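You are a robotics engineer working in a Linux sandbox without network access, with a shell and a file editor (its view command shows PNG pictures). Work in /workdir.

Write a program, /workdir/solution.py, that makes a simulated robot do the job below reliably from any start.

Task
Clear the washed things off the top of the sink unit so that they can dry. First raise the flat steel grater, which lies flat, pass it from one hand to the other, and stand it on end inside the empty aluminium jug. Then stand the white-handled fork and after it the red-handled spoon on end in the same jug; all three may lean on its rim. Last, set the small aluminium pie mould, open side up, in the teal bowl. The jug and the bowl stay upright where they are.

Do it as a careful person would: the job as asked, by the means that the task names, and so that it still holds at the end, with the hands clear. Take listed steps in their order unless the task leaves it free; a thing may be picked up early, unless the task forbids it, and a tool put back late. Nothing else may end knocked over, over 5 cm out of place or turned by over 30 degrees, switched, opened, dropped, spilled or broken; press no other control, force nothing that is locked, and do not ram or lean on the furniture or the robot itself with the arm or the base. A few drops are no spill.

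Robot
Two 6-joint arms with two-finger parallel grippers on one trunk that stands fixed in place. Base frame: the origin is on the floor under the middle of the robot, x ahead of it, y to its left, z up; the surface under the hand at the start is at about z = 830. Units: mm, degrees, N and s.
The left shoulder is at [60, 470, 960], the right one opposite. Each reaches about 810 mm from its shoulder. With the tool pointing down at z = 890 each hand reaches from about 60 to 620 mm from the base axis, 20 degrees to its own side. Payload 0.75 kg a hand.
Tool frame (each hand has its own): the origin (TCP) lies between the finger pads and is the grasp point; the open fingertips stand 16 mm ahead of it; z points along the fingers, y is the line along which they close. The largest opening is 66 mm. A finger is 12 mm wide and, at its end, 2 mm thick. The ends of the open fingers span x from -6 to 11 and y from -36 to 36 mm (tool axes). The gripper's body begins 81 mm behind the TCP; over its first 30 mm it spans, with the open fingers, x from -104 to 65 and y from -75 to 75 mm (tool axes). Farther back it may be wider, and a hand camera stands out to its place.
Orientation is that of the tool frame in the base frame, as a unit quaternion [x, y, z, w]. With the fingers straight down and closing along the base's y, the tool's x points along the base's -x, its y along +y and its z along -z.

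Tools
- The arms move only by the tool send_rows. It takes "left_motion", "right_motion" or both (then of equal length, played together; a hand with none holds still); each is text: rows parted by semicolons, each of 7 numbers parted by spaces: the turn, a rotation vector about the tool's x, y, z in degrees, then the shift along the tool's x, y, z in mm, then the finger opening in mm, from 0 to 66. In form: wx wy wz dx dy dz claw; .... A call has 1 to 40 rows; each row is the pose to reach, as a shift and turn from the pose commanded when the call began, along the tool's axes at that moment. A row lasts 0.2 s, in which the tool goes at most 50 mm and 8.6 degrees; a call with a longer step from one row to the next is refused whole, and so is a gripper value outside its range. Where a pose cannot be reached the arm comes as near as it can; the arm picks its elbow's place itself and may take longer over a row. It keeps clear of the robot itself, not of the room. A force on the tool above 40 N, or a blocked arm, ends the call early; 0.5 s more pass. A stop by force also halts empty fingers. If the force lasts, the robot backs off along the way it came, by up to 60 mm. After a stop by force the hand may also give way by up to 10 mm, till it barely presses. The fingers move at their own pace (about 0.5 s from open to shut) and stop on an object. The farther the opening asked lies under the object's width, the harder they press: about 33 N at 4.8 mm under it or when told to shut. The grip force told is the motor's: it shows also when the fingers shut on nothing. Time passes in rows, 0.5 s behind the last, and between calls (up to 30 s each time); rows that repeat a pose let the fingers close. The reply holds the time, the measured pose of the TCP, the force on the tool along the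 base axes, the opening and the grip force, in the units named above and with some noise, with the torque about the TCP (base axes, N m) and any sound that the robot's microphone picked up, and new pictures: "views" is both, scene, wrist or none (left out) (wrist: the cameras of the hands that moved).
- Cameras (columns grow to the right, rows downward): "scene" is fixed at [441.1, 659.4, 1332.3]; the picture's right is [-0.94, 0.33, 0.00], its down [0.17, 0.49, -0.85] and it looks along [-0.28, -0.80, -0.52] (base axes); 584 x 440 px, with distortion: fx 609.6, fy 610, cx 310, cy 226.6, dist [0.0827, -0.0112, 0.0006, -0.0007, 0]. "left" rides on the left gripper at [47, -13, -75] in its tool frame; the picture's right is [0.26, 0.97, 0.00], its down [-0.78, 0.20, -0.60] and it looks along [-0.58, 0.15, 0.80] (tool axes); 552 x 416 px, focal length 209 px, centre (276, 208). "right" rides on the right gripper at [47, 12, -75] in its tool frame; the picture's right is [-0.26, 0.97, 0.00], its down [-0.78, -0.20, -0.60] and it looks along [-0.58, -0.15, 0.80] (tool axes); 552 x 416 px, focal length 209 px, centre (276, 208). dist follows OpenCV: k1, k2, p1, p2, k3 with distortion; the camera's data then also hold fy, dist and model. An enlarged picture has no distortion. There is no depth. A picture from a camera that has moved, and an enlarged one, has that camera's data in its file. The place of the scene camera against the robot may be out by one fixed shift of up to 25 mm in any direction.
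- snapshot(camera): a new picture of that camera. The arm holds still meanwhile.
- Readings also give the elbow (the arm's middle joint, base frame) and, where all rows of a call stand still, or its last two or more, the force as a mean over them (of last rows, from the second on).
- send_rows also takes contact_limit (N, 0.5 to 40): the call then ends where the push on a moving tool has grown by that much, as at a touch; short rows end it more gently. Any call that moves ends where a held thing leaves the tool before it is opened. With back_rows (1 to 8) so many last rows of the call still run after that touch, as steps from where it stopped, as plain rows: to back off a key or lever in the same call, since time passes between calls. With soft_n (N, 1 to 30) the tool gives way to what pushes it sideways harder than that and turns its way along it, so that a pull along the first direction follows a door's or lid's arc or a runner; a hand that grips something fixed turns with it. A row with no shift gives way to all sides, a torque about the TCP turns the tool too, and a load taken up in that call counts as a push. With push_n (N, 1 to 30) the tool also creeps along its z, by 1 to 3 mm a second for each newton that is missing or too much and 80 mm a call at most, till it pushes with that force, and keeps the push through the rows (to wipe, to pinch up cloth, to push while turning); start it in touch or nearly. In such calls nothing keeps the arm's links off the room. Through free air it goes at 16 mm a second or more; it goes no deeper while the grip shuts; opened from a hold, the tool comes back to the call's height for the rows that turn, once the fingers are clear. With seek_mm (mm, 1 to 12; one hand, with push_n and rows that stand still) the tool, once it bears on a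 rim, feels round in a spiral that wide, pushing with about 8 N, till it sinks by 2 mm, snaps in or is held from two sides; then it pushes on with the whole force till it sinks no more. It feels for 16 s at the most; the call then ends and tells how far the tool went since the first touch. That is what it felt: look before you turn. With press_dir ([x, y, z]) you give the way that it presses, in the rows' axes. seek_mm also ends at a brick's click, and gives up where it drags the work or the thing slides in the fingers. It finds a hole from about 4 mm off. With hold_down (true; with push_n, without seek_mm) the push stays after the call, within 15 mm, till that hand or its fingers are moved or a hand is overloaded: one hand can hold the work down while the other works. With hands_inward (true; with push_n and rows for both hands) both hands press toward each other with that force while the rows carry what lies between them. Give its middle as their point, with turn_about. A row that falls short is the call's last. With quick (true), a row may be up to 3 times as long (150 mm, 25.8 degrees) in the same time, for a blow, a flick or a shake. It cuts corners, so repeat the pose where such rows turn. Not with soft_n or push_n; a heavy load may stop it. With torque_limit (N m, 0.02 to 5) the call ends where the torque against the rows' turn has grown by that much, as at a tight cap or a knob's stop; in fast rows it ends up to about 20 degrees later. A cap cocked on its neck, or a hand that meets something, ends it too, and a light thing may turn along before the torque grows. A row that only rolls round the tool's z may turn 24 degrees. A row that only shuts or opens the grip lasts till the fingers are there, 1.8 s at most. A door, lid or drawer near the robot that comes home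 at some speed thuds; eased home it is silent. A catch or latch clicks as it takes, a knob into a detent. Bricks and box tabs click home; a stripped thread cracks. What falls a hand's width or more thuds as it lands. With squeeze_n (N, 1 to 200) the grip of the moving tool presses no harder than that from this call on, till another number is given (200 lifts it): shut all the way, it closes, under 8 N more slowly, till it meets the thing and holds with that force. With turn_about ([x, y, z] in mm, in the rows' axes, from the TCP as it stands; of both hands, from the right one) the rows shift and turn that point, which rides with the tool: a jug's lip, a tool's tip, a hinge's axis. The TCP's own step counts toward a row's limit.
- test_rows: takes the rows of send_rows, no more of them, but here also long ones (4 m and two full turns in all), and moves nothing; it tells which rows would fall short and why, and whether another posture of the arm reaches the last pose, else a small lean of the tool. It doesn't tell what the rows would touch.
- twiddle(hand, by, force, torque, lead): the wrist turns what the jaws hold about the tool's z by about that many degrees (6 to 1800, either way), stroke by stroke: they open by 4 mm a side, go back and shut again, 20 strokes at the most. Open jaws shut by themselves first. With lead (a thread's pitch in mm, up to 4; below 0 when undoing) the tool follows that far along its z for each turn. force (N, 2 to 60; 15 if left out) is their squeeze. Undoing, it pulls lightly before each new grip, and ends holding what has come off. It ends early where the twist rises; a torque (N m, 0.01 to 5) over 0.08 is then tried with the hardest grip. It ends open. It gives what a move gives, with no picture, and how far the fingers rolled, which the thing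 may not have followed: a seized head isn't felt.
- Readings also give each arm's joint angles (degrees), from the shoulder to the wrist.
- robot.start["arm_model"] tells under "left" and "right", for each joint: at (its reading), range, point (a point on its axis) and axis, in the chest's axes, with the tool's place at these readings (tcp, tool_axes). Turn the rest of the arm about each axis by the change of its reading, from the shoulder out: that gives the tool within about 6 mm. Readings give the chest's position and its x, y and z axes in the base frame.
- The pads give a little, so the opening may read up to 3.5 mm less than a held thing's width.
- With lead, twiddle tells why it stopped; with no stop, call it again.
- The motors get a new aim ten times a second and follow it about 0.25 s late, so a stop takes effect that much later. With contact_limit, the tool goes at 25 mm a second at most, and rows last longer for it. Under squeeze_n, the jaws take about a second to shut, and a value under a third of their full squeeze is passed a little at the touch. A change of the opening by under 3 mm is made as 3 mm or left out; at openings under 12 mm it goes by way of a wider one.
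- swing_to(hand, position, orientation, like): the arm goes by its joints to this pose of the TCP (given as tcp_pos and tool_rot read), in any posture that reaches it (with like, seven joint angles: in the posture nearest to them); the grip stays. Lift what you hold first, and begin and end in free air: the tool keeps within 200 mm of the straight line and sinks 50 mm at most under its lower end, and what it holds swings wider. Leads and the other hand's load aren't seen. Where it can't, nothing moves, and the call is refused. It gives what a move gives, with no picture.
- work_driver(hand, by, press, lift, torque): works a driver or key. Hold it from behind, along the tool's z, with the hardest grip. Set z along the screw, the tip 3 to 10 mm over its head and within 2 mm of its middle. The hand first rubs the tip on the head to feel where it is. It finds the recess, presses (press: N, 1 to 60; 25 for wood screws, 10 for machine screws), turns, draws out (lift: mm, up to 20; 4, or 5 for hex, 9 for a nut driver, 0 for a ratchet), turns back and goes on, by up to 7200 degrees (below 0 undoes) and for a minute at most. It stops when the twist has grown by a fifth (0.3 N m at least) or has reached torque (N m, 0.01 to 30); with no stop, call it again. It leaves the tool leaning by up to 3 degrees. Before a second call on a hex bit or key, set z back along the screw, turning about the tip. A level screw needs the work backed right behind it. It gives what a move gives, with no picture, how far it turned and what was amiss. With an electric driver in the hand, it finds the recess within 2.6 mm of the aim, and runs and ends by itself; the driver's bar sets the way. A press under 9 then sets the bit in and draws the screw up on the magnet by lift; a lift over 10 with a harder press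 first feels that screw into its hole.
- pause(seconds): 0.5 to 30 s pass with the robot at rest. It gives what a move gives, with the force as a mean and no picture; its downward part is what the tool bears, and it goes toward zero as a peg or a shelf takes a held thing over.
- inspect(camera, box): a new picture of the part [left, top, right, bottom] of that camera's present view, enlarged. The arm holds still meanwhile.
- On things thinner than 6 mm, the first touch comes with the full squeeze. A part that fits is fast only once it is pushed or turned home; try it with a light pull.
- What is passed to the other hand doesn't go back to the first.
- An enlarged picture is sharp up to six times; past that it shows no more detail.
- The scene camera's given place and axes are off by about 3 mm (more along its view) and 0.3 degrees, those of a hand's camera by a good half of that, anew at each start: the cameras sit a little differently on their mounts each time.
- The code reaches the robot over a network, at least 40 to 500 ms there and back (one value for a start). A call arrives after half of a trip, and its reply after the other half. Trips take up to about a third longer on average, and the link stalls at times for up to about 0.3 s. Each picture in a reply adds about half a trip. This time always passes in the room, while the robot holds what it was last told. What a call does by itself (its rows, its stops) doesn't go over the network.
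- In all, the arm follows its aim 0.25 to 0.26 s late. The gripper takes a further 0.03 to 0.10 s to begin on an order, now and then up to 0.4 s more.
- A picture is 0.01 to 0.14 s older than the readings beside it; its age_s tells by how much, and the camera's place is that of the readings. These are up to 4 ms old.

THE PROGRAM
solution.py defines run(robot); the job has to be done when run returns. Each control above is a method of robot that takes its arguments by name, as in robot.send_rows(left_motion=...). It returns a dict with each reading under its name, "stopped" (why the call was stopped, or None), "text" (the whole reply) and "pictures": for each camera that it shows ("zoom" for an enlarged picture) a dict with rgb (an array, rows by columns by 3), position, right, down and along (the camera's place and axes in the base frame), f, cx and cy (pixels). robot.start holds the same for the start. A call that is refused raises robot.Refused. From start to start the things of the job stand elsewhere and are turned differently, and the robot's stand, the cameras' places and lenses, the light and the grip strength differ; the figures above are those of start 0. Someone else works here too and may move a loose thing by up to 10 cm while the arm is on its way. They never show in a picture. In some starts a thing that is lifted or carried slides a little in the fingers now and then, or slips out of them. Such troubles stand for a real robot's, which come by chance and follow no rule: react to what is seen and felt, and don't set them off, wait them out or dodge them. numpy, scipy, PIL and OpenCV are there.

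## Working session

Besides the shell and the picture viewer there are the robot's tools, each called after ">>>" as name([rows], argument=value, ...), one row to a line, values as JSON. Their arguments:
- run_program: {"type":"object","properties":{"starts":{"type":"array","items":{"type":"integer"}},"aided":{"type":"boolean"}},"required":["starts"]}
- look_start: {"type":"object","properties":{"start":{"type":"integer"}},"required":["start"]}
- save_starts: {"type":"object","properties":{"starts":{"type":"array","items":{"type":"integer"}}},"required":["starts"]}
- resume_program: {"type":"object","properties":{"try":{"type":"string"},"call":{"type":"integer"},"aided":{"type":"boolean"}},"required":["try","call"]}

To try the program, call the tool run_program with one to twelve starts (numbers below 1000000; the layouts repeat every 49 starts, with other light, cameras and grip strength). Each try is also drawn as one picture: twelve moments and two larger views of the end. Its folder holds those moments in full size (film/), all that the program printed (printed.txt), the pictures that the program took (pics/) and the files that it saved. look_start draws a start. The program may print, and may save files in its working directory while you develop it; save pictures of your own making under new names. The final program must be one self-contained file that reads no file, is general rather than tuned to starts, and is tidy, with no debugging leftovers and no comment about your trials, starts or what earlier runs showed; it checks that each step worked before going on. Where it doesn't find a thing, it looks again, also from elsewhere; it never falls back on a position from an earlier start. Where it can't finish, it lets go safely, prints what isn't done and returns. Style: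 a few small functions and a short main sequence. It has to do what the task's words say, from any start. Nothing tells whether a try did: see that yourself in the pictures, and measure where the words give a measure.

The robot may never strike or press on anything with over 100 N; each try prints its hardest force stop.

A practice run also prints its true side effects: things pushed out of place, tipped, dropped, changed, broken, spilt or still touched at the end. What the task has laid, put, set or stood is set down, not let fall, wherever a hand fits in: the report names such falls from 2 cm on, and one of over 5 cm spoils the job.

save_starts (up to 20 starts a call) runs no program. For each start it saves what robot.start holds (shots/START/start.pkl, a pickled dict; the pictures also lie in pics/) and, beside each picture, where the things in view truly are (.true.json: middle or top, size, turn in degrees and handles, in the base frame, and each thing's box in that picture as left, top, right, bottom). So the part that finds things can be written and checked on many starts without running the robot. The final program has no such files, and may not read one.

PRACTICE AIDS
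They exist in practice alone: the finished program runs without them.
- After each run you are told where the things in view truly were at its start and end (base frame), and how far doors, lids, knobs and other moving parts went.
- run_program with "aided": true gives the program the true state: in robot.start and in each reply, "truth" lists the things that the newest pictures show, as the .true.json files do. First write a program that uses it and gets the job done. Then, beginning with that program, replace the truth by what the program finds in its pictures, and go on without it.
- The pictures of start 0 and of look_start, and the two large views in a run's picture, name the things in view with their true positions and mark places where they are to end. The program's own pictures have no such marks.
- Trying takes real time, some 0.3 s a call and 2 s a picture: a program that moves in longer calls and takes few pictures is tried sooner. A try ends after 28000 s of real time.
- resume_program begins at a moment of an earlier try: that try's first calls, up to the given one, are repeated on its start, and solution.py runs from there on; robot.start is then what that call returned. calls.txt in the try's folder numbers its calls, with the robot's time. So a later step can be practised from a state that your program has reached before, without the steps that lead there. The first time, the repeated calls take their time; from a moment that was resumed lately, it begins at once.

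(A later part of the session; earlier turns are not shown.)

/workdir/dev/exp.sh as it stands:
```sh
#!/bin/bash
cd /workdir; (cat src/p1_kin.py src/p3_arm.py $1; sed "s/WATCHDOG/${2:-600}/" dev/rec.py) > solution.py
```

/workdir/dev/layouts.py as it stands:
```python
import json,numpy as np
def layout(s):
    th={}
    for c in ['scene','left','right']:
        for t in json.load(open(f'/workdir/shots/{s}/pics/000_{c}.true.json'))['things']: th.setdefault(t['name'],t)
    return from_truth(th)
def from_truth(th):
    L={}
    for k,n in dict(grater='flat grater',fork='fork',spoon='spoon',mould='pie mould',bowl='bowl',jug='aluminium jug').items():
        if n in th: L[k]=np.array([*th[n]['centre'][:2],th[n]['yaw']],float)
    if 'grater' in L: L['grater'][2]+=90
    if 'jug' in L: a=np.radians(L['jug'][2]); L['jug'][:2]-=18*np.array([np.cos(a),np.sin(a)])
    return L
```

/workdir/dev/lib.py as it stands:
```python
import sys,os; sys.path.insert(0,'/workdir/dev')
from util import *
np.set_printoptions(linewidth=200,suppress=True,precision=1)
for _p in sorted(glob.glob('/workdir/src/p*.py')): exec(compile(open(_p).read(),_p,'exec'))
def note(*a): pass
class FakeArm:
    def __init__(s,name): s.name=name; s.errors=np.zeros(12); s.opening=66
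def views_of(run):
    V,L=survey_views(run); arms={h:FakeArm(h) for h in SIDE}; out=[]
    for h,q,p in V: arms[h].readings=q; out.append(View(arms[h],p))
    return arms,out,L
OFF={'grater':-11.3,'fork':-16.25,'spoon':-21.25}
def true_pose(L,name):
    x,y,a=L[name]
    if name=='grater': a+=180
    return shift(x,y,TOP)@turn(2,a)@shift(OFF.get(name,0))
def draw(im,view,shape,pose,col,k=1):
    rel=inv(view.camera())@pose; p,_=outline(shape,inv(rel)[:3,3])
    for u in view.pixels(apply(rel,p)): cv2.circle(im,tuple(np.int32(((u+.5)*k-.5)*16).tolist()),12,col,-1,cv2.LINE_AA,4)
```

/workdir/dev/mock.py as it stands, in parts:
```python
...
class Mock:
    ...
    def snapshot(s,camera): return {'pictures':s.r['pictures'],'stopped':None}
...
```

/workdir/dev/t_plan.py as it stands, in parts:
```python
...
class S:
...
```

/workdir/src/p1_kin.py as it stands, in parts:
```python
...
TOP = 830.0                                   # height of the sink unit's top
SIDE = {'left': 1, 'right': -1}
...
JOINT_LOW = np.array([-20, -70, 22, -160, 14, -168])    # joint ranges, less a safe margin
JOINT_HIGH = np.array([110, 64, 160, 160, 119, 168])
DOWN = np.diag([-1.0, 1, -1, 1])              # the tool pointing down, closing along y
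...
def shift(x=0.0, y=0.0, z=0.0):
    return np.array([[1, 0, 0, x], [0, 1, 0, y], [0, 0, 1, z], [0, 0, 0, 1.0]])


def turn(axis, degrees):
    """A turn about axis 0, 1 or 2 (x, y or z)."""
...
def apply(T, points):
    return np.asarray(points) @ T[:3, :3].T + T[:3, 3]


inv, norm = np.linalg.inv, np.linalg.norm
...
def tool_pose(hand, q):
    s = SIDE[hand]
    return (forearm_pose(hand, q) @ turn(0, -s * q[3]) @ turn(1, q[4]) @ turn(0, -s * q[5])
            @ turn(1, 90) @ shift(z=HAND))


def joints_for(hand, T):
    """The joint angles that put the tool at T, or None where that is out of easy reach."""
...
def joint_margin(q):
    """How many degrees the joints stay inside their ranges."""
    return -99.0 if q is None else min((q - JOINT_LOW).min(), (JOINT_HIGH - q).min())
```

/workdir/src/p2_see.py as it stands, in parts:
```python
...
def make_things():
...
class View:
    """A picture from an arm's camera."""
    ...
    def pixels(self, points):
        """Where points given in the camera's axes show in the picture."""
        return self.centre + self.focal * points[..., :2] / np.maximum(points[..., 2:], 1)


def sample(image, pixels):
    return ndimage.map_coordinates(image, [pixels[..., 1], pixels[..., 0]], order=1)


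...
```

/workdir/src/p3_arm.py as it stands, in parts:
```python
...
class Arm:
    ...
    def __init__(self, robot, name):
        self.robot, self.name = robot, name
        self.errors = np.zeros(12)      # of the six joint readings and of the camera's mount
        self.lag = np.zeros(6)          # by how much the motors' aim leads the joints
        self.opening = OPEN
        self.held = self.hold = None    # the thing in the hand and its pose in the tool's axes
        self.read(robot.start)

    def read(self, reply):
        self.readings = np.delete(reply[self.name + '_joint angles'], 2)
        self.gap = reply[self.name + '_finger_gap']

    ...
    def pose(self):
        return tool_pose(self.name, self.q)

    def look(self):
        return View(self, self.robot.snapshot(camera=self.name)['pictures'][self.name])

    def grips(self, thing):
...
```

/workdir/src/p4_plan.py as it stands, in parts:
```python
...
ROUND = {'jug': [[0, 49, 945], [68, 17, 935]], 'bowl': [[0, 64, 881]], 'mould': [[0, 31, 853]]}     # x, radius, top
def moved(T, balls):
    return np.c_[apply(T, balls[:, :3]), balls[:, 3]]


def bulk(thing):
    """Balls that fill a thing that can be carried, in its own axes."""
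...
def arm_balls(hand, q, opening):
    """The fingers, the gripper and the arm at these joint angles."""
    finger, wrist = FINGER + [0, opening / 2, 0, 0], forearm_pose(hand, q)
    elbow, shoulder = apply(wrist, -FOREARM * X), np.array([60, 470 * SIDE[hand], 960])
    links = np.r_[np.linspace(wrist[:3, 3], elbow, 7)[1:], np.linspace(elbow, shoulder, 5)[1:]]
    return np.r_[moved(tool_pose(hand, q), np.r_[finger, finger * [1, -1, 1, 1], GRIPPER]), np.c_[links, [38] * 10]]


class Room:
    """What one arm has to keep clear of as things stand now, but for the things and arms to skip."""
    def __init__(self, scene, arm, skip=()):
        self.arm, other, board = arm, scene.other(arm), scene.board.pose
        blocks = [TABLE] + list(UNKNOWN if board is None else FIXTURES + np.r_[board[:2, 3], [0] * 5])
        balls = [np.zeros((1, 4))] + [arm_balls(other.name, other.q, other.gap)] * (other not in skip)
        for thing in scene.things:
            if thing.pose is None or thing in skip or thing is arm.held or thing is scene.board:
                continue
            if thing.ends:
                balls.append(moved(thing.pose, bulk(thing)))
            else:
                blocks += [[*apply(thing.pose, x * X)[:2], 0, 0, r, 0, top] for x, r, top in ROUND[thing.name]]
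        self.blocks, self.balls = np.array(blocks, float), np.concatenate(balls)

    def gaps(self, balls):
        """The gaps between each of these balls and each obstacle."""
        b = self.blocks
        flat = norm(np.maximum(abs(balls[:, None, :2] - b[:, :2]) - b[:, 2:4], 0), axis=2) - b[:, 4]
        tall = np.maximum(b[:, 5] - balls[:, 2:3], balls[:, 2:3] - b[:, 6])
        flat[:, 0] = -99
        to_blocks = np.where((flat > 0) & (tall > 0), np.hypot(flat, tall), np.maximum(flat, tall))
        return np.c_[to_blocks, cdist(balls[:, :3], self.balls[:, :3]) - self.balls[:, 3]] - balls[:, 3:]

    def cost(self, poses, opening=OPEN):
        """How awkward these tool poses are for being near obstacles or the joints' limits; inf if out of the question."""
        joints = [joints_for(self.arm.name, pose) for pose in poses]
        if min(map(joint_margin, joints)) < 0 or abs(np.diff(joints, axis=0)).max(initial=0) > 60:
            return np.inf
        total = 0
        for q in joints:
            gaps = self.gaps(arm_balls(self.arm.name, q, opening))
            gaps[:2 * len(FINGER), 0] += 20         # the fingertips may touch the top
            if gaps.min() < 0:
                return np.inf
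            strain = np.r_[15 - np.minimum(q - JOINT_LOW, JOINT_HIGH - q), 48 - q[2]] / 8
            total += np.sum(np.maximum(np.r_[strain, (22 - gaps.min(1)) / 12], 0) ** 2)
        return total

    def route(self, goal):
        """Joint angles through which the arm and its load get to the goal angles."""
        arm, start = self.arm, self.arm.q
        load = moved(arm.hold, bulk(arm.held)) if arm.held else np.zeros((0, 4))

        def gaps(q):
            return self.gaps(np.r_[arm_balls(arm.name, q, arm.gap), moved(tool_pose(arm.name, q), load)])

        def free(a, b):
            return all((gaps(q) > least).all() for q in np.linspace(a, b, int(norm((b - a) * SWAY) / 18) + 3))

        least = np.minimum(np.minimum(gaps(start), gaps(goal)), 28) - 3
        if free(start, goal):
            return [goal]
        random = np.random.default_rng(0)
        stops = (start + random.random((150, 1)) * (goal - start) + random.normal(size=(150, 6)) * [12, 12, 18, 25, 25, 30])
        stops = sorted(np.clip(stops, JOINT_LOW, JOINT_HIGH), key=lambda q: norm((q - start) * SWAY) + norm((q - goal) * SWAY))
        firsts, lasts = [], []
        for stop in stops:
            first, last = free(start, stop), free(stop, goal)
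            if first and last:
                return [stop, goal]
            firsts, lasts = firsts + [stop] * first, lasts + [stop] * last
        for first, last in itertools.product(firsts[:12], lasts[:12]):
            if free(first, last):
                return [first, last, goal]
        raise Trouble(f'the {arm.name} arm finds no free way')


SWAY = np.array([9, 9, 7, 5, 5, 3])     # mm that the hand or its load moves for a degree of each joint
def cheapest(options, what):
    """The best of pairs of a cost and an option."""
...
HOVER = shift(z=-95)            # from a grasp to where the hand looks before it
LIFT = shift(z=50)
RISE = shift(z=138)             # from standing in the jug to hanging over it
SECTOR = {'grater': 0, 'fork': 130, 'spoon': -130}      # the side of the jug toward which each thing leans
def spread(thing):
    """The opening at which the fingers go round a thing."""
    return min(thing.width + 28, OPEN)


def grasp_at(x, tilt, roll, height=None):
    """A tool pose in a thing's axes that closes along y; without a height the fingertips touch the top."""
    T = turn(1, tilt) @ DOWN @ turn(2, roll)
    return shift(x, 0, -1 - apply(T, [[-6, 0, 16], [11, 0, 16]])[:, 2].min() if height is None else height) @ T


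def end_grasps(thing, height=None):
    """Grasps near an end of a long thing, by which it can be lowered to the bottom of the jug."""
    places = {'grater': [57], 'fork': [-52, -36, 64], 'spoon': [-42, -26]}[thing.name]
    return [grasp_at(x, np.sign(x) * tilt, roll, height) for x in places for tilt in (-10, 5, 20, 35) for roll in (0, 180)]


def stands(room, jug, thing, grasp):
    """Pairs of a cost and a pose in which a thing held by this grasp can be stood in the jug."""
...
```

View /workdir/v/map.png

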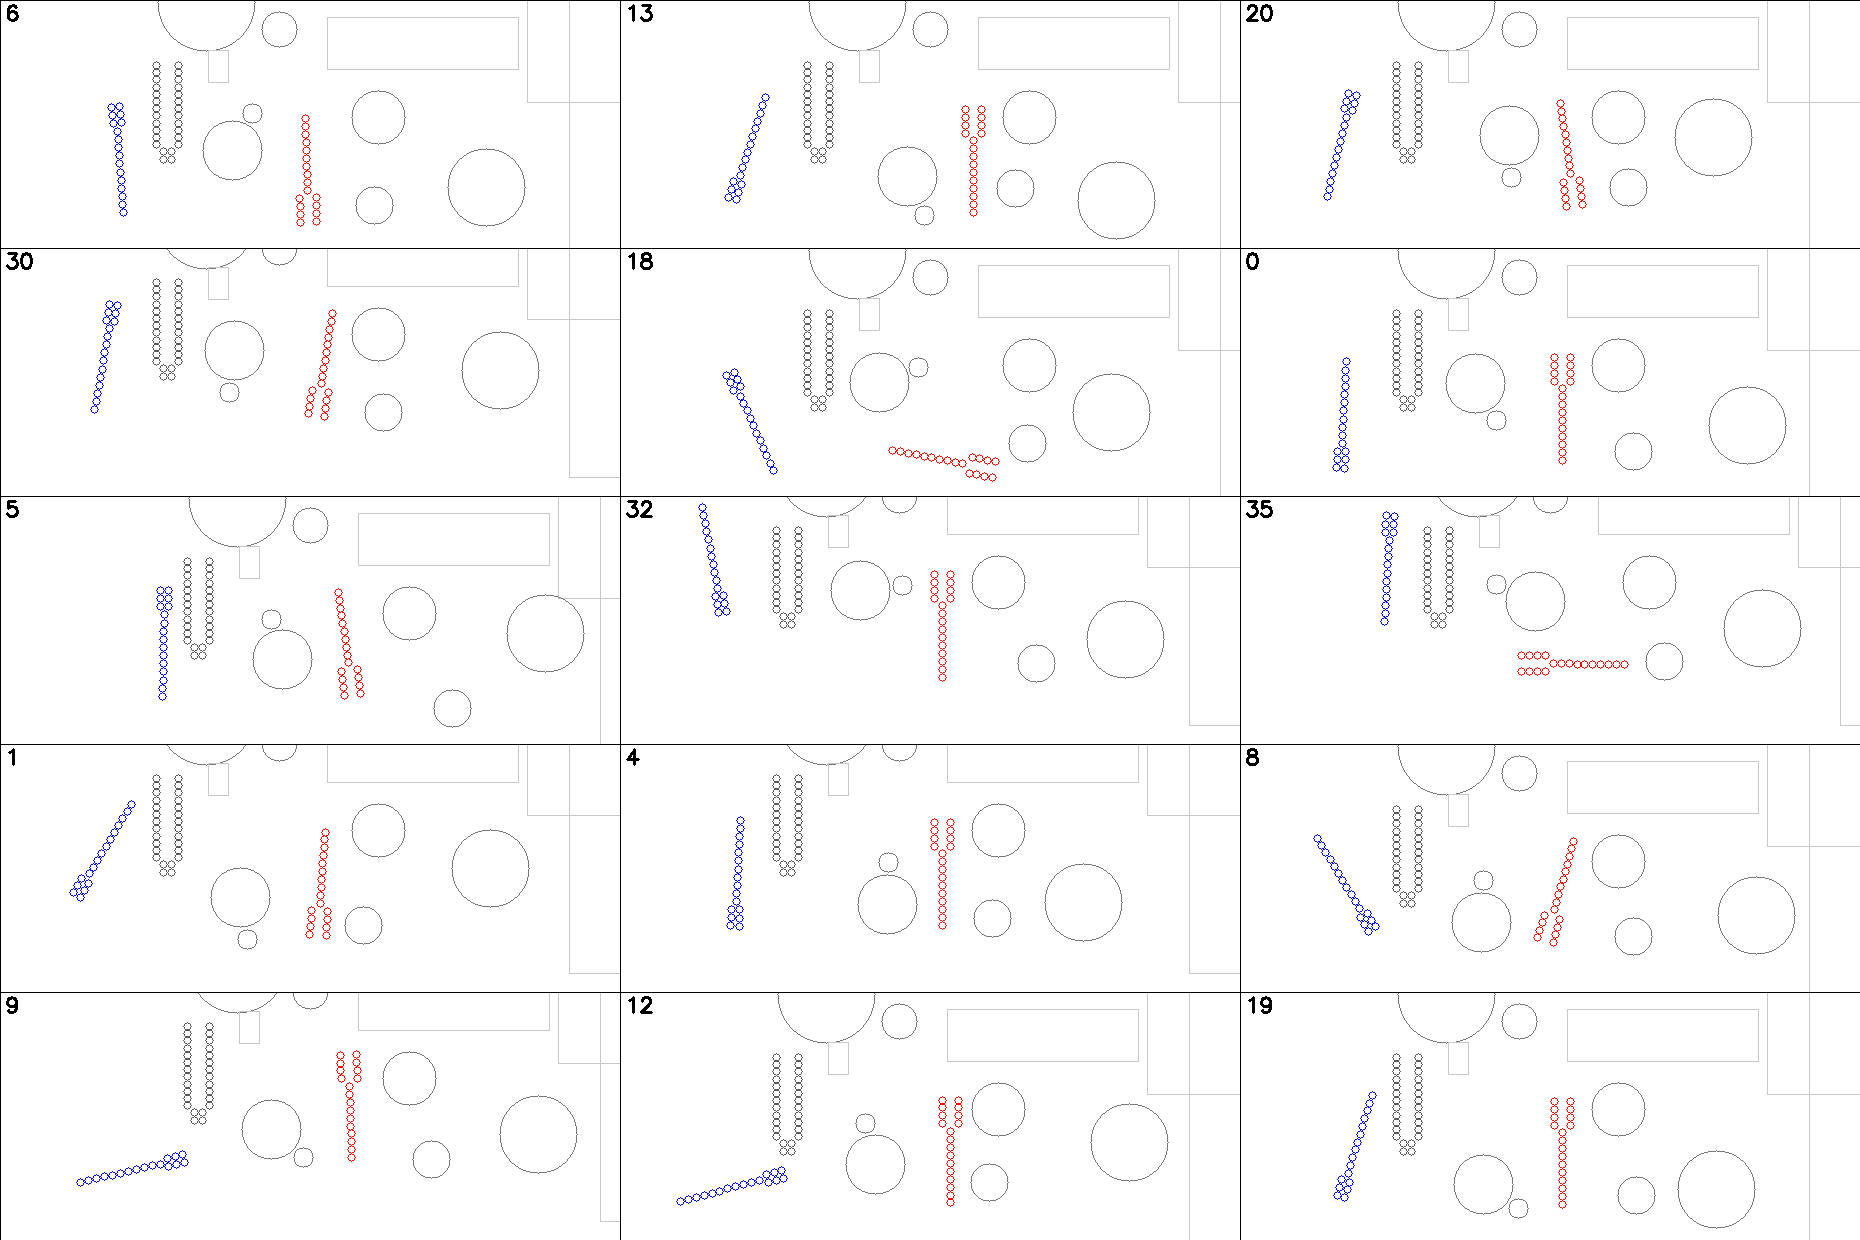

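```bash
cd /workdir; cat > dev/t_why.py <<'E'
import sys; sys.path.insert(0,'/workdir/dev')
from t_plan import *
def why(room,poses,op):
    out=[]
    for p in poses:
        q=joints_for(room.arm.name,p)
        if joint_margin(q)<0: out.append('J'+(str(q.round()) if q is not None else '')); continue
        g=room.gaps(arm_balls(room.arm.name,q,op)); g[:18,0]+=20; i,j=np.unravel_index(g.argmin(),g.shape); out.append(f'{g.min():.0f}(b{i},o{j})')
    return ' '.join(out)
n=int(sys.argv[1]); L=layout(n); sc=S(L); th=getattr(sc,sys.argv[2])
sc.grater.pose=sc.grater.pose if th is sc.grater else None
if th is sc.spoon: sc.fork.pose=None
for arm in sc.arms[th is sc.spoon:][:1]:
    room=Room(sc,arm,[th]); print(len(room.blocks))
    for x in ((-42,-26,55) if th is sc.spoon else (-35,-15,0,12,30)):
        for tilt in (-35,-20,-5,10,20,35):
            for roll in (0,180):
                g=grasp_at(x,tilt,roll); T=th.pose@g
                s=why(room,[T@HOVER,T],spread(th))
                if 'J' not in s: print(x,tilt,roll,s, '' if th is sc.grater else round(min(c for c,_ in stands(room,sc.jug,th,g)),1))
E
export OMP_NUM_THREADS=1; timeout 100 python3 dev/t_why.py 20 spoon; timeout 100 python3 dev/t_why.py 13 spoon;  timeout 100 python3 dev/t_why.py 18 grater
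```

```text
14
-42 -20 0 -60(b38,o6) -12(b18,o10) 0.6
-42 -20 180 -60(b38,o6) -12(b31,o10) 0.6
-42 -5 0 -9(b38,o6) -23(b18,o10) 0.6
-42 -5 180 -9(b38,o6) -24(b31,o10) 1.8
-42 10 0 9(b13,o10) -28(b18,o10) 2.3
-42 10 180 -3(b32,o6) -27(b31,o10) 4.3
-42 20 0 9(b13,o10) -31(b18,o10) inf
-42 20 180 10(b2,o10) -31(b31,o10) inf
-42 35 0 9(b14,o10) -33(b25,o10) inf
-42 35 180 11(b4,o10) -30(b24,o10) inf
-26 -20 0 -60(b38,o6) -23(b18,o10) 1.0
-26 -20 180 -60(b38,o6) -24(b31,o10) 2.2
-26 -5 0 7(b38,o6) -23(b18,o10) 2.1
-26 -5 180 7(b38,o6) -24(b31,o10) 4.8
-26 10 0 10(b12,o10) -28(b18,o10) inf
-26 10 180 7(b32,o6) -27(b31,o10) inf
-26 20 0 11(b12,o10) -25(b25,o10) inf
-26 20 180 12(b2,o10) -23(b24,o10) inf
-26 35 0 18(b14,o10) -22(b25,o10) inf
-26 35 180 19(b4,o10) -22(b24,o10) inf
55 -35 0 -46(b38,o6) -34(b25,o10) inf
55 -35 180 -43(b38,o6) -34(b24,o10) inf
55 -20 0 7(b14,o10) -23(b25,o10) inf
55 -20 180 7(b4,o10) -23(b24,o10) inf
55 -5 0 22(b14,o10) -5(b25,o10) inf
55 -5 180 24(b4,o10) -5(b24,o10) inf
55 10 0 43(b14,o10) 2(b25,o11) inf
55 10 180 45(b4,o10) 2(b24,o11) inf
55 20 0 52(b14,o11) 8(b25,o11) inf
55 20 180 53(b4,o11) 8(b24,o11) inf
55 35 0 64(b14,o11) 19(b6,o13) inf
55 35 180 65(b4,o11) 20(b16,o13) inf
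14
-42 -35 0 39(b4,o11) -5(b24,o11) 0.6
-42 -35 180 38(b14,o11) -5(b25,o11) 0.6
-42 -20 0 33(b2,o11) -13(b24,o11) 0.8
-42 -20 180 33(b12,o11) -13(b25,o11) 0.7
-42 -5 0 33(b3,o11) -14(b31,o11) 1.4
-42 -5 180 32(b14,o10) -14(b18,o11) 2.0
-42 10 0 23(b4,o10) -17(b24,o10) 3.2
-42 10 180 23(b14,o10) -17(b25,o10) 4.1
-42 20 0 21(b4,o10) -19(b24,o10) inf
-42 20 180 22(b14,o10) -19(b25,o10) 14.2
-42 35 0 -4(b38,o6) -19(b31,o10) inf
-42 35 180 -4(b38,o6) -19(b18,o10) inf
-26 -35 0 32(b4,o11) -13(b24,o11) 1.1
-26 -35 180 31(b14,o11) -13(b25,o11) 2.3
-26 -20 0 32(b5,o11) -13(b31,o11) 1.2
-26 -20 180 31(b13,o11) -13(b18,o11) 2.5
-26 -5 0 28(b4,o10) -14(b24,o10) 3.1
-26 -5 180 27(b14,o10) -14(b25,o10) 4.7
-26 10 0 23(b4,o10) -19(b24,o10) inf
-26 10 180 23(b14,o10) -19(b25,o10) inf
-26 20 0 24(b5,o10) -18(b31,o10) inf
-26 20 180 24(b13,o10) -18(b18,o10) inf
-26 35 0 -20(b38,o6) -17(b31,o10) inf
-26 35 180 -20(b38,o6) -17(b18,o10) inf
55 -35 0 21(b4,o10) -19(b31,o10) inf
55 -35 180 20(b14,o10) -19(b18,o10) inf
55 -20 0 21(b5,o10) -17(b31,o10) inf
55 -20 180 21(b13,o10) -17(b18,o10) inf
55 -5 0 21(b32,o6) -7(b31,o10) inf
55 -5 180 30(b13,o10) -7(b18,o10) inf
55 10 0 15(b38,o6) 10(b32,o5) inf
55 10 180 15(b38,o6) 10(b18,o10) inf
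55 20 0 -34(b38,o6) -0(b32,o5) inf
55 20 180 -34(b38,o6) 12(b7,o4) inf
55 35 0 -54(b39,o6) -9(b32,o5) inf
55 35 180 -57(b39,o6) -1(b38,o5) inf
14
-35 10 0 21(b4,o10) 2(b24,o10) 
-35 10 180 -2(b32,o1) -14(b32,o1) 
-35 20 0 8(b4,o10) -9(b24,o10) 
-35 20 180 7(b14,o10) -9(b25,o10) 
-35 35 0 -7(b6,o10) -21(b24,o10) 
-35 35 180 -6(b16,o10) -21(b25,o10) 
-15 10 0 11(b4,o10) -13(b24,o10) 
-15 10 180 10(b14,o10) -13(b25,o10) 
-15 20 0 2(b4,o10) -22(b24,o10) 
-15 20 180 2(b14,o10) -22(b25,o10) 
-15 35 0 -1(b6,o10) -27(b24,o10) 
-15 35 180 0(b16,o10) -27(b25,o10) 
0 10 0 7(b4,o10) -22(b24,o10) 
0 10 180 7(b14,o10) -22(b25,o10) 
0 20 0 1(b4,o10) -27(b24,o10) 
0 20 180 2(b14,o10) -27(b25,o10) 
0 35 0 1(b5,o10) -26(b31,o10) 
0 35 180 2(b13,o10) -26(b18,o10) 
12 10 0 6(b4,o10) -26(b24,o10) 
12 10 180 7(b12,o10) -26(b25,o10) 
12 20 0 3(b4,o10) -26(b24,o10) 
12 20 180 4(b14,o10) -26(b25,o10) 
12 35 0 3(b5,o10) -26(b31,o10) 
12 35 180 4(b13,o10) -26(b18,o10) 
30 -5 0 9(b2,o10) -23(b24,o10) 
30 -5 180 8(b12,o10) -24(b25,o10) 
30 10 0 7(b2,o10) -25(b24,o10) 
30 10 180 7(b11,o10) -25(b25,o10) 
30 20 0 7(b3,o10) -25(b31,o10) 
30 20 180 7(b11,o10) -23(b18,o10) 
30 35 0 11(b5,o10) -20(b31,o10) 
30 35 180 12(b13,o10) -20(b18,o10) 
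```

```bash
cd /workdir; cp -r src src_v1; python3 - <<'E'
import re
p='src/p4_plan.py'; s=open(p).read()
s=s.replace("""        self.blocks, self.balls = np.array(blocks, float), np.concatenate(balls)
""","""        self.blocks, self.balls = np.array(blocks, float), np.concatenate(balls)
        self.walls = np.where(self.blocks[:, 4] == ROUND['jug'][0][1], 6, np.inf)       # only the jug is hollow
        self.load = moved(arm.hold, bulk(arm.held)) if arm.held else np.zeros((0, 4))
""")
s=s.replace("""        flat[:, 0] = -99
""","""        flat = np.maximum(flat, -flat - self.walls)
        flat[:, 0] = -99
""")
s=s.replace("""            if gaps.min() < 0:
                return np.inf
            strain = np.r_[15 - np.minimum(q - JOINT_LOW, JOINT_HIGH - q), 48 - q[2]] / 8
            total += np.sum(np.maximum(np.r_[strain, (22 - gaps.min(1)) / 12], 0) ** 2)
""","""            if gaps.min() < -3:
                return np.inf
            strain = np.r_[15 - np.minimum(q - JOINT_LOW, JOINT_HIGH - q), 48 - q[2]] / 8
            total += np.sum(np.maximum(np.r_[strain, (22 - gaps.min(1)) / 12, (9 - gaps.min()) / 2], 0) ** 2)
""")
s=s.replace("""        load = moved(arm.hold, bulk(arm.held)) if arm.held else np.zeros((0, 4))

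        def gaps(q):
            return self.gaps(np.r_[arm_balls(arm.name, q, arm.gap), moved(tool_pose(arm.name, q), load)])
""","""
        def gaps(q):
            return self.gaps(np.r_[arm_balls(arm.name, q, arm.gap), moved(tool_pose(arm.name, q), self.load)])
""")
i=s.index("def end_grasps")
s=s[:i]+'''def tipped(thing, lean):
    """Tips a long thing on to one of its long edges, as a hand that leans sideways does."""
    return shift(z=thing.width / 2 * abs(np.sin(np.radians(lean)))) @ turn(0, lean)


def end_grasps(thing, height=None):
    """Grasps near an end of a long thing, by which it can be lowered to the bottom of the jug."""
    places = {'grater': [57], 'fork': [-52, -36, 62], 'spoon': [-44, -28, 50]}[thing.name]
    return [grasp_at(x, np.sign(x) * tilt, roll, height) for x in places for tilt in (-10, 5, 20, 35) for roll in (0, 180)]


def stands(room, jug, thing, grasp):
    """Pairs of a cost and a pose in which a thing held by this grasp can be stood in the jug."""
    upper = int(grasp[0, 3] > 0)
    upright = turn(1, 90 - 180 * upper) @ shift(-thing.ends[1 - upper], 0, -4)
    for aside, facing in itertools.product(range(-40, 41, 20), (0, 180)):
        pose = (shift(*jug.pose[:2, 3], TOP + 4) @ turn(2, SECTOR[thing.name] + aside) @ shift(22 - thing.width / 5)
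                @ turn(1, 6) @ turn(2, facing) @ upright)
        tool = pose @ grasp
        yield (aside / 25) ** 2 + room.cost([RISE @ tool, tool, tool @ BACK], thing.width + 14), pose


FAR_FACE = shift(z=10) @ turn(0, 180)       # of the grater


def meetings(scene, giver, grasp):
    """Pairs of a cost and a pose in which the grater, held by this grasp, can be passed on."""
    taker, grater = scene.other(giver), scene.grater
    giving, taking = (Room(scene, arm, [grater, scene.other(arm)]) for arm in (giver, taker))
    for x, y, z, aside in itertools.product((20, 70), (250, 330, 400), (1000, 1050), (-40, -20, 0, 20, 40)):
        pose = shift(*scene.board.pose[:2, 3] + [x, y], z) @ turn(2, aside - 90 * SIDE[giver.name]) @ turn(1, -90)
        cost = giving.cost([pose @ grasp, pose @ grasp @ HOVER])
        if cost < np.inf and giving.gaps(moved(pose, bulk(grater))).min() > 25:
            takes = [pose @ FAR_FACE @ grasp_at(57, 35, roll, 5) for roll in (0, 180)]
            yield cost + (z - 1000) / 100 + min(taking.cost([take @ HOVER, take]) for take in takes), pose


def plan_pick(scene, arms, thing, grasps, sequel):
    """The best arm, grasp and way of tipping for a lying thing; sequel gives the options that follow a grasp."""
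    leans = {'grater': (0, -5, 5), 'mould': (0,)}.get(thing.name, (0, -8, 8, -16, 16))
    picks = []
    for arm in arms:
        room = Room(scene, arm, [thing])
        for grasp in grasps:
            tools = [thing.pose @ tipped(thing, lean) @ grasp for lean in leans]
            costs = [room.cost([tool @ HOVER, tool, LIFT @ tool], spread(thing)) + 3 * (lean / max(*leans, 1)) ** 2
                     for lean, tool in zip(leans, tools)]
            picks.append((min(costs), (arm, grasp, tipped(thing, leans[np.argmin(costs)]))))
    options = [(np.inf, None)]
    for cost, (arm, grasp, tip) in sorted(picks, key=lambda pick: pick[0]):
        if cost < min(total for total, _ in options):
            options.append((cost + min((cost for cost, _ in sequel(arm, grasp)), default=np.inf), (arm, grasp, tip)))
    return cheapest(options, f'take the {thing.name}')


def outlooks(scene, arm, targets, tilt, distance, seen_from=()):
    """Pairs of a cost and a tool pose whose camera sees the target points from about this tilt, and from a new side."""
    room, q, view, middle = Room(scene, arm), arm.q, arm.view, np.mean(targets, 0)
    for aside, lean, spin, far in itertools.product(range(0, 360, 30), (-15, 0, 15), range(0, 360, 45), (1, 1.25)):
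        eye = shift(*middle) @ turn(2, aside) @ turn(1, tilt + lean) @ DOWN @ turn(2, spin) @ shift(z=-distance * far)
        pose = eye @ turn(1, 14) @ shift(*-view.mount[:3, 3])
        cost = room.cost([pose]) if pose[0, 3] > 120 else np.inf
        if cost < np.inf:
            lines = np.linspace(eye[:3, 3], targets, 9)[1:-2].reshape(-1, 3)
            hidden = room.gaps(np.c_[lines, np.full(len(lines), 8)]).min(1).reshape(6, -1).min(0) < 0
            shown = sample(view.free, view.pixels(apply(inv(pose @ view.mount), targets))) * ~hidden
            cost += 20 * (1 - shown.mean()) + (lean / 15) ** 2 + 3 * (far - 1)
            cost += sum(max(200 - norm(eye[:3, 3] - place), 0) / 20 for place in seen_from)
            yield cost + norm((joints_for(arm.name, pose) - q) * SWAY) / 400, (arm, pose)
'''
s=s.replace("LIFT = shift(z=50)\n","BACK = shift(z=-60)             # from a grasp to where the open hand is clear\nLIFT = shift(z=50)\n")
open(p,'w').write(s)
p='src/p3_arm.py'; s=open(p).read()
s=s.replace("""        self.read(robot.start)
""","""        self.read(robot.start)
        self.view = View(self, robot.start['pictures'][name])
""")
s=s.replace("""        return View(self, self.robot.snapshot(camera=self.name)['pictures'][self.name])
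""","""        self.view = View(self, self.robot.snapshot(camera=self.name)['pictures'][self.name])
        return self.view
""")
open(p,'w').write(s)
E
cat > dev/t_plan.py <<'E'
import sys; sys.path.insert(0,'/workdir/dev')
from lib import *
import time,types
from layouts import layout
import lib
PARK=np.array([20.,-25,105,0,100,20])
class A(FakeArm):
    def __init__(s,n): super().__init__(n); s.q=PARK.copy(); s.gap=66; s.held=s.hold=None
class S:
    def __init__(s,L):
        s.arms=[A('left'),A('right')]; s.things=make_things(); L['board']=np.array([L['grater'][0]-120,L['grater'][1]-339,0])
        for t in s.things: t.pose=true_pose(L,t.name); setattr(s,t.name,t)
    def other(s,a): return s.arms[a is s.arms[0]]
last=[0]
def nt(*a):
    if a[0]=='cheapest': last[0]=a[2]
lib.note=nt
def desc(g,tip=np.eye(4)): return f'x{g[0,3]:.0f} t{np.degrees(np.arcsin(-g[0,2])):.0f} r{int(g[1,1]*g[2,2]>0)} l{np.degrees(np.arcsin(tip[2,1])):.0f}'
def mingap(sc,arm,pose,op,skip):
    g=Room(sc,arm,skip).gaps(arm_balls(arm.name,joints_for(arm.name,pose),op)); g[:18,0]+=30; return g.min()
def one(n,L):
    sc=S(L); out=f'{n}:'; t0=time.time()
    seq=lambda th:(lambda arm,g:stands(Room(sc,arm,[th,sc.other(arm)]),sc.jug,th,g))
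    try:
        G=[grasp_at(*how) for how in itertools.product((-48,-35,-15,5), (-15,0,10,20,30), (0, 180))]
        arm,g,tip=plan_pick(sc,sc.arms[:1],sc.grater,G,lambda arm,g:meetings(sc,arm,g)); out+=f' G {desc(g,tip)} c{last[0]:.0f} gap{mingap(sc,arm,sc.grater.pose@tip@g,66,[sc.grater]):.0f}'
        P=cheapest(meetings(sc,arm,g),'meet'); sc.grater.pose=P; arm.q=joints_for('left',P@g); arm.gap=48; tk=sc.arms[1]
        room=Room(sc,tk,[sc.grater])
        g2=cheapest([(room.cost([P@g@HOVER,P@g])+min(c for c,_ in seq(sc.grater)(tk,g)),g) for g in FAR_FACE@end_grasps(sc.grater,5)],'take'); out+=f' take {desc(inv(FAR_FACE)@g2)} c{last[0]:.0f} gap{mingap(sc,tk,P@g2,66,[sc.grater]):.0f}'; arm.q=PARK
        P=cheapest(stands(Room(sc,tk,[sc.grater]),sc.jug,sc.grater,g2),'stand'); out+=f' gap{mingap(sc,tk,P@g2,62,[sc.grater]):.0f}'; sc.grater.pose=P
    except Trouble as e: out+=f' !!{e}'; sc.grater.pose=None; sc.arms[0].q=PARK
    for th in (sc.fork,sc.spoon):
        try:
            arm,g,tip=plan_pick(sc,sc.arms,th,end_grasps(th),seq(th)); out+=f' | {th.name[0].upper()} {arm.name[0]} {desc(g,tip)} c{last[0]:.0f} gap{mingap(sc,arm,th.pose@tip@g,40,[th]):.0f}'
            P=cheapest(stands(Room(sc,arm,[th]),sc.jug,th,g),'stand'); out+=f',{mingap(sc,arm,P@g,26,[th]):.0f}'; th.pose=P
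        except Trouble as e: out+=f' !!{e}'; th.pose=None
    print(out,f'{time.time()-t0:.0f}s',flush=True)
if __name__=='__main__':
    for n in range(int(sys.argv[1]),int(sys.argv[2])):
        L=layout(n)
        if 'jug' not in L: L['jug']={5:np.array([336,-106,16.]),9:np.array([378,-88,-131.])}[n]
        if len(L)<6: print(n,'missing',L.keys()); continue
        one(n,L)
E
export OMP_NUM_THREADS=1; (timeout 400 python3 dev/t_plan.py 0 20 > /tmp/a.txt 2>&1 &  timeout 400 python3 dev/t_plan.py 20 39 > /tmp/b.txt 2>&1; wait); cat /tmp/a.txt /tmp/b.txt
```

```text
0: G x-48 t20 r0 l0 c3 gap10 take x57 t35 r1 l0 c18 gap44 gap3 | F l x-52 t-20 r0 l0 c1 gap30,36 | S r x-44 t-20 r0 l0 c1 gap30,29 3s
1: G x5 t30 r1 l0 c0 gap21 take x57 t35 r1 l0 c21 gap12 gap3 | F l x-52 t10 r1 l0 c1 gap29,22 | S r x-28 t-5 r0 l8 c4 gap14,18 1s
2: G x-15 t30 r0 l0 c0 gap30 take x57 t35 r1 l0 c18 gap24 gap3 | F l x-52 t-35 r0 l0 c1 gap30,36 | S r x-44 t-35 r0 l0 c1 gap30,15 1s
3: G x-15 t10 r0 l0 c0 gap20 take x57 t35 r1 l0 c18 gap39 gap3 | F l x-52 t-5 r0 l0 c1 gap29,33 | S r x-44 t-20 r0 l0 c1 gap20,29 2s
4: G x-15 t30 r0 l0 c0 gap26 take x57 t35 r1 l0 c18 gap24 gap3 | F l x-52 t10 r1 l0 c1 gap29,25 | S r x-44 t-35 r0 l8 c9 gap10,30 1s
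5: G x-48 t30 r0 l0 c2 gap11 take x57 t20 r1 l0 c16 gap28 gap6 | F l x-52 t-5 r0 l0 c0 gap29,33 | S r x-44 t10 r0 l-8 c3 gap16,26 2s
6: G x-35 t20 r0 l0 c1 gap15 take x57 t20 r1 l0 c18 gap46 gap6 | F l x-52 t-35 r0 l0 c1 gap30,36 | S r x-44 t-5 r0 l-8 c4 gap8,28 3s
7: G x-15 t10 r0 l0 c1 gap12 take x57 t20 r1 l0 c18 gap40 gap6 | F l x-52 t-20 r0 l0 c1 gap30,36 | S r x-44 t-20 r1 l0 c1 gap30,27 3s
8: G x-15 t30 r0 l0 c0 gap30 take x57 t20 r1 l0 c18 gap25 gap6 | F l x-36 t-20 r0 l0 c1 gap30,21 | S r x-44 t10 r0 l16 c10 gap10,26 3s
9: G x-15 t30 r1 l0 c0 gap20 take x57 t20 r1 l0 c16 gap26 gap6 | F l x-52 t-20 r0 l0 c1 gap30,36 | S r x-44 t-35 r0 l8 c3 gap12,30 3s
10: G x-35 t20 r0 l0 c1 gap10 take x57 t20 r1 l0 c18 gap46 gap6 | F l x-52 t-5 r1 l0 c1 gap29,31 | S r x-44 t-20 r0 l0 c1 gap30,29 3s
11: G x-35 t20 r0 l0 c1 gap14 take x57 t20 r1 l0 c18 gap46 gap6 | F l x-52 t-35 r0 l0 c1 gap30,36 | S r x-44 t-20 r0 l0 c1 gap19,29 3s
12: G x-15 t30 r0 l0 c0 gap28 take x57 t20 r1 l0 c18 gap25 gap6 | F l x-52 t-5 r1 l0 c1 gap29,31 | S r x-44 t-35 r0 l-8 c5 gap10,15 3s
13: G x5 t30 r0 l0 c0 gap30 take x57 t20 r1 l0 c18 gap13 gap6 | F l x-52 t-5 r0 l0 c0 gap29,33 | S r x-44 t-35 r0 l8 c6 gap7,27 2s
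14: G x5 t30 r1 l0 c0 gap21 take x57 t20 r1 l0 c20 gap13 gap6 | F l x-52 t-35 r0 l0 c1 gap30,36 | S r x-44 t-35 r0 l0 c1 gap16,15 2s
15: G x5 t30 r0 l0 c0 gap30 take x57 t20 r1 l0 c18 gap13 gap6 | F l x-52 t-35 r0 l0 c1 gap30,36 | S r x-44 t-35 r0 l0 c1 gap18,30 2s
16: G x5 t30 r0 l0 c0 gap28 take x57 t20 r1 l0 c19 gap13 gap6 | F l x-52 t-35 r0 l0 c1 gap30,36 | S r x-44 t-35 r0 l-8 c4 gap12,20 2s
17: G x5 t30 r1 l0 c0 gap23 take x57 t20 r1 l0 c18 gap13 gap6 | F l x-52 t10 r1 l0 c1 gap29,25 | S r x-44 t-20 r0 l0 c1 gap30,29 2s
18: G x-35 t10 r0 l5 c6 gap8 take x57 t20 r1 l0 c16 gap47 gap6 | F l x-52 t-35 r0 l0 c1 gap30,36 | S r x-44 t10 r0 l0 c4 gap8,23 1s
19: G x-35 t30 r0 l0 c1 gap15 take x57 t20 r1 l0 c18 gap33 gap6 | F l x-52 t-5 r0 l0 c1 gap29,33 | S r x-44 t-35 r0 l16 c4 gap14,27 1s
20: G x-15 t30 r0 l0 c0 gap30 take x57 t35 r1 l0 c19 gap24 gap3 | F l x-52 t-20 r0 l0 c1 gap30,36 | S r x50 t35 r1 l0 c44 gap20,-0 2s
21: G x-15 t30 r0 l0 c0 gap27 take x57 t35 r1 l0 c18 gap24 gap3 | F l x-52 t-35 r1 l0 c1 gap27,32 | S r x-44 t-35 r0 l0 c1 gap28,15 2s
22: G x-48 t20 r0 l0 c3 gap12 take x57 t20 r1 l0 c16 gap44 gap6 | F l x-52 t-5 r1 l0 c1 gap29,31 | S r x-44 t-35 r0 l-8 c3 gap15,15 2s
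23: G x-15 t10 r0 l0 c0 gap18 take x57 t20 r1 l0 c18 gap40 gap6 | F l x-52 t-35 r1 l0 c1 gap27,32 | S r x-28 t-20 r1 l8 c4 gap10,16 3s
24: G x5 t30 r0 l0 c0 gap30 take x57 t20 r1 l0 c18 gap13 gap6 | F l x-52 t-5 r0 l0 c0 gap29,29 | S r x-44 t-35 r0 l0 c1 gap24,27 3s
25: G x-15 t20 r0 l0 c0 gap25 take x57 t20 r1 l0 c18 gap33 gap6 | F l x-52 t10 r1 l0 c1 gap29,25 | S r x-44 t-35 r0 l0 c1 gap25,15 3s
26: G x-15 t30 r0 l0 c0 gap30 take x57 t20 r1 l0 c18 gap25 gap6 | F l x-52 t-20 r0 l0 c1 gap30,36 | S r x-44 t-20 r1 l0 c1 gap25,27 2s
27: G x-15 t20 r0 l0 c0 gap18 take x57 t20 r1 l0 c16 gap33 gap6 | F l x-52 t10 r1 l0 c1 gap29,25 | S r x-44 t10 r0 l0 c2 gap24,15 3s
28: G x-15 t10 r0 l0 c0 gap20 take x57 t20 r1 l0 c18 gap40 gap6 | F l x-52 t-20 r1 l0 c1 gap30,33 | S r x-44 t10 r0 l-8 c3 gap16,15 3s
29: G x-15 t30 r0 l0 c0 gap29 take x57 t35 r1 l0 c18 gap24 gap3 | F l x-36 t-20 r0 l0 c1 gap30,21 | S r x-44 t-35 r0 l0 c1 gap26,15 2s
30: G x-48 t20 r0 l5 c4 gap11 take x57 t35 r1 l0 c18 gap44 gap3 | F l x-52 t-20 r0 l0 c1 gap30,36 | S r x-44 t10 r0 l16 c11 gap10,26 2s
31: G x-15 t30 r0 l0 c0 gap24 take x57 t20 r1 l0 c18 gap25 gap6 | F l x-52 t10 r1 l0 c1 gap29,25 | S r x-28 t-5 r0 l0 c2 gap28,13 1s
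32: G x-48 t20 r0 l5 c4 gap12 take x57 t35 r1 l0 c18 gap44 gap3 | F l x-52 t10 r1 l0 c2 gap29,25 | S r x-44 t-35 r0 l0 c1 gap30,30 1s
33: G x-15 t10 r0 l0 c1 gap10 take x57 t20 r1 l0 c18 gap40 gap6 | F l x-52 t-20 r1 l0 c1 gap30,33 | S r x-44 t-35 r0 l0 c1 gap16,30 1s
34: G x-15 t30 r0 l0 c0 gap30 take x57 t20 r1 l0 c18 gap25 gap6 | F l x-52 t-5 r0 l0 c1 gap29,33 | S r x-44 t10 r0 l8 c4 gap13,26 2s
35: G x5 t30 r1 l5 c4 gap14 take x57 t20 r1 l0 c18 gap13 gap6 | F l x-52 t-20 r0 l0 c1 gap30,36 | S r x-44 t-20 r1 l0 c1 gap22,27 2s
36: G x-35 t20 r0 l0 c1 gap15 take x57 t20 r1 l0 c18 gap46 gap6 | F l x-52 t-35 r0 l0 c1 gap30,36 | S r x-28 t-5 r0 l8 c6 gap9,13 2s
37: G x-15 t30 r1 l0 c0 gap29 take x57 t20 r1 l0 c18 gap26 gap6 | F l x-36 t-20 r0 l0 c1 gap30,21 | S r x-44 t-35 r0 l0 c2 gap12,27 2s
38: G x-15 t30 r0 l0 c0 gap27 take x57 t35 r1 l0 c18 gap24 gap3 | F l x-52 t-35 r0 l0 c1 gap30,36 | S r x-44 t-35 r0 l0 c1 gap18,15 3s
```

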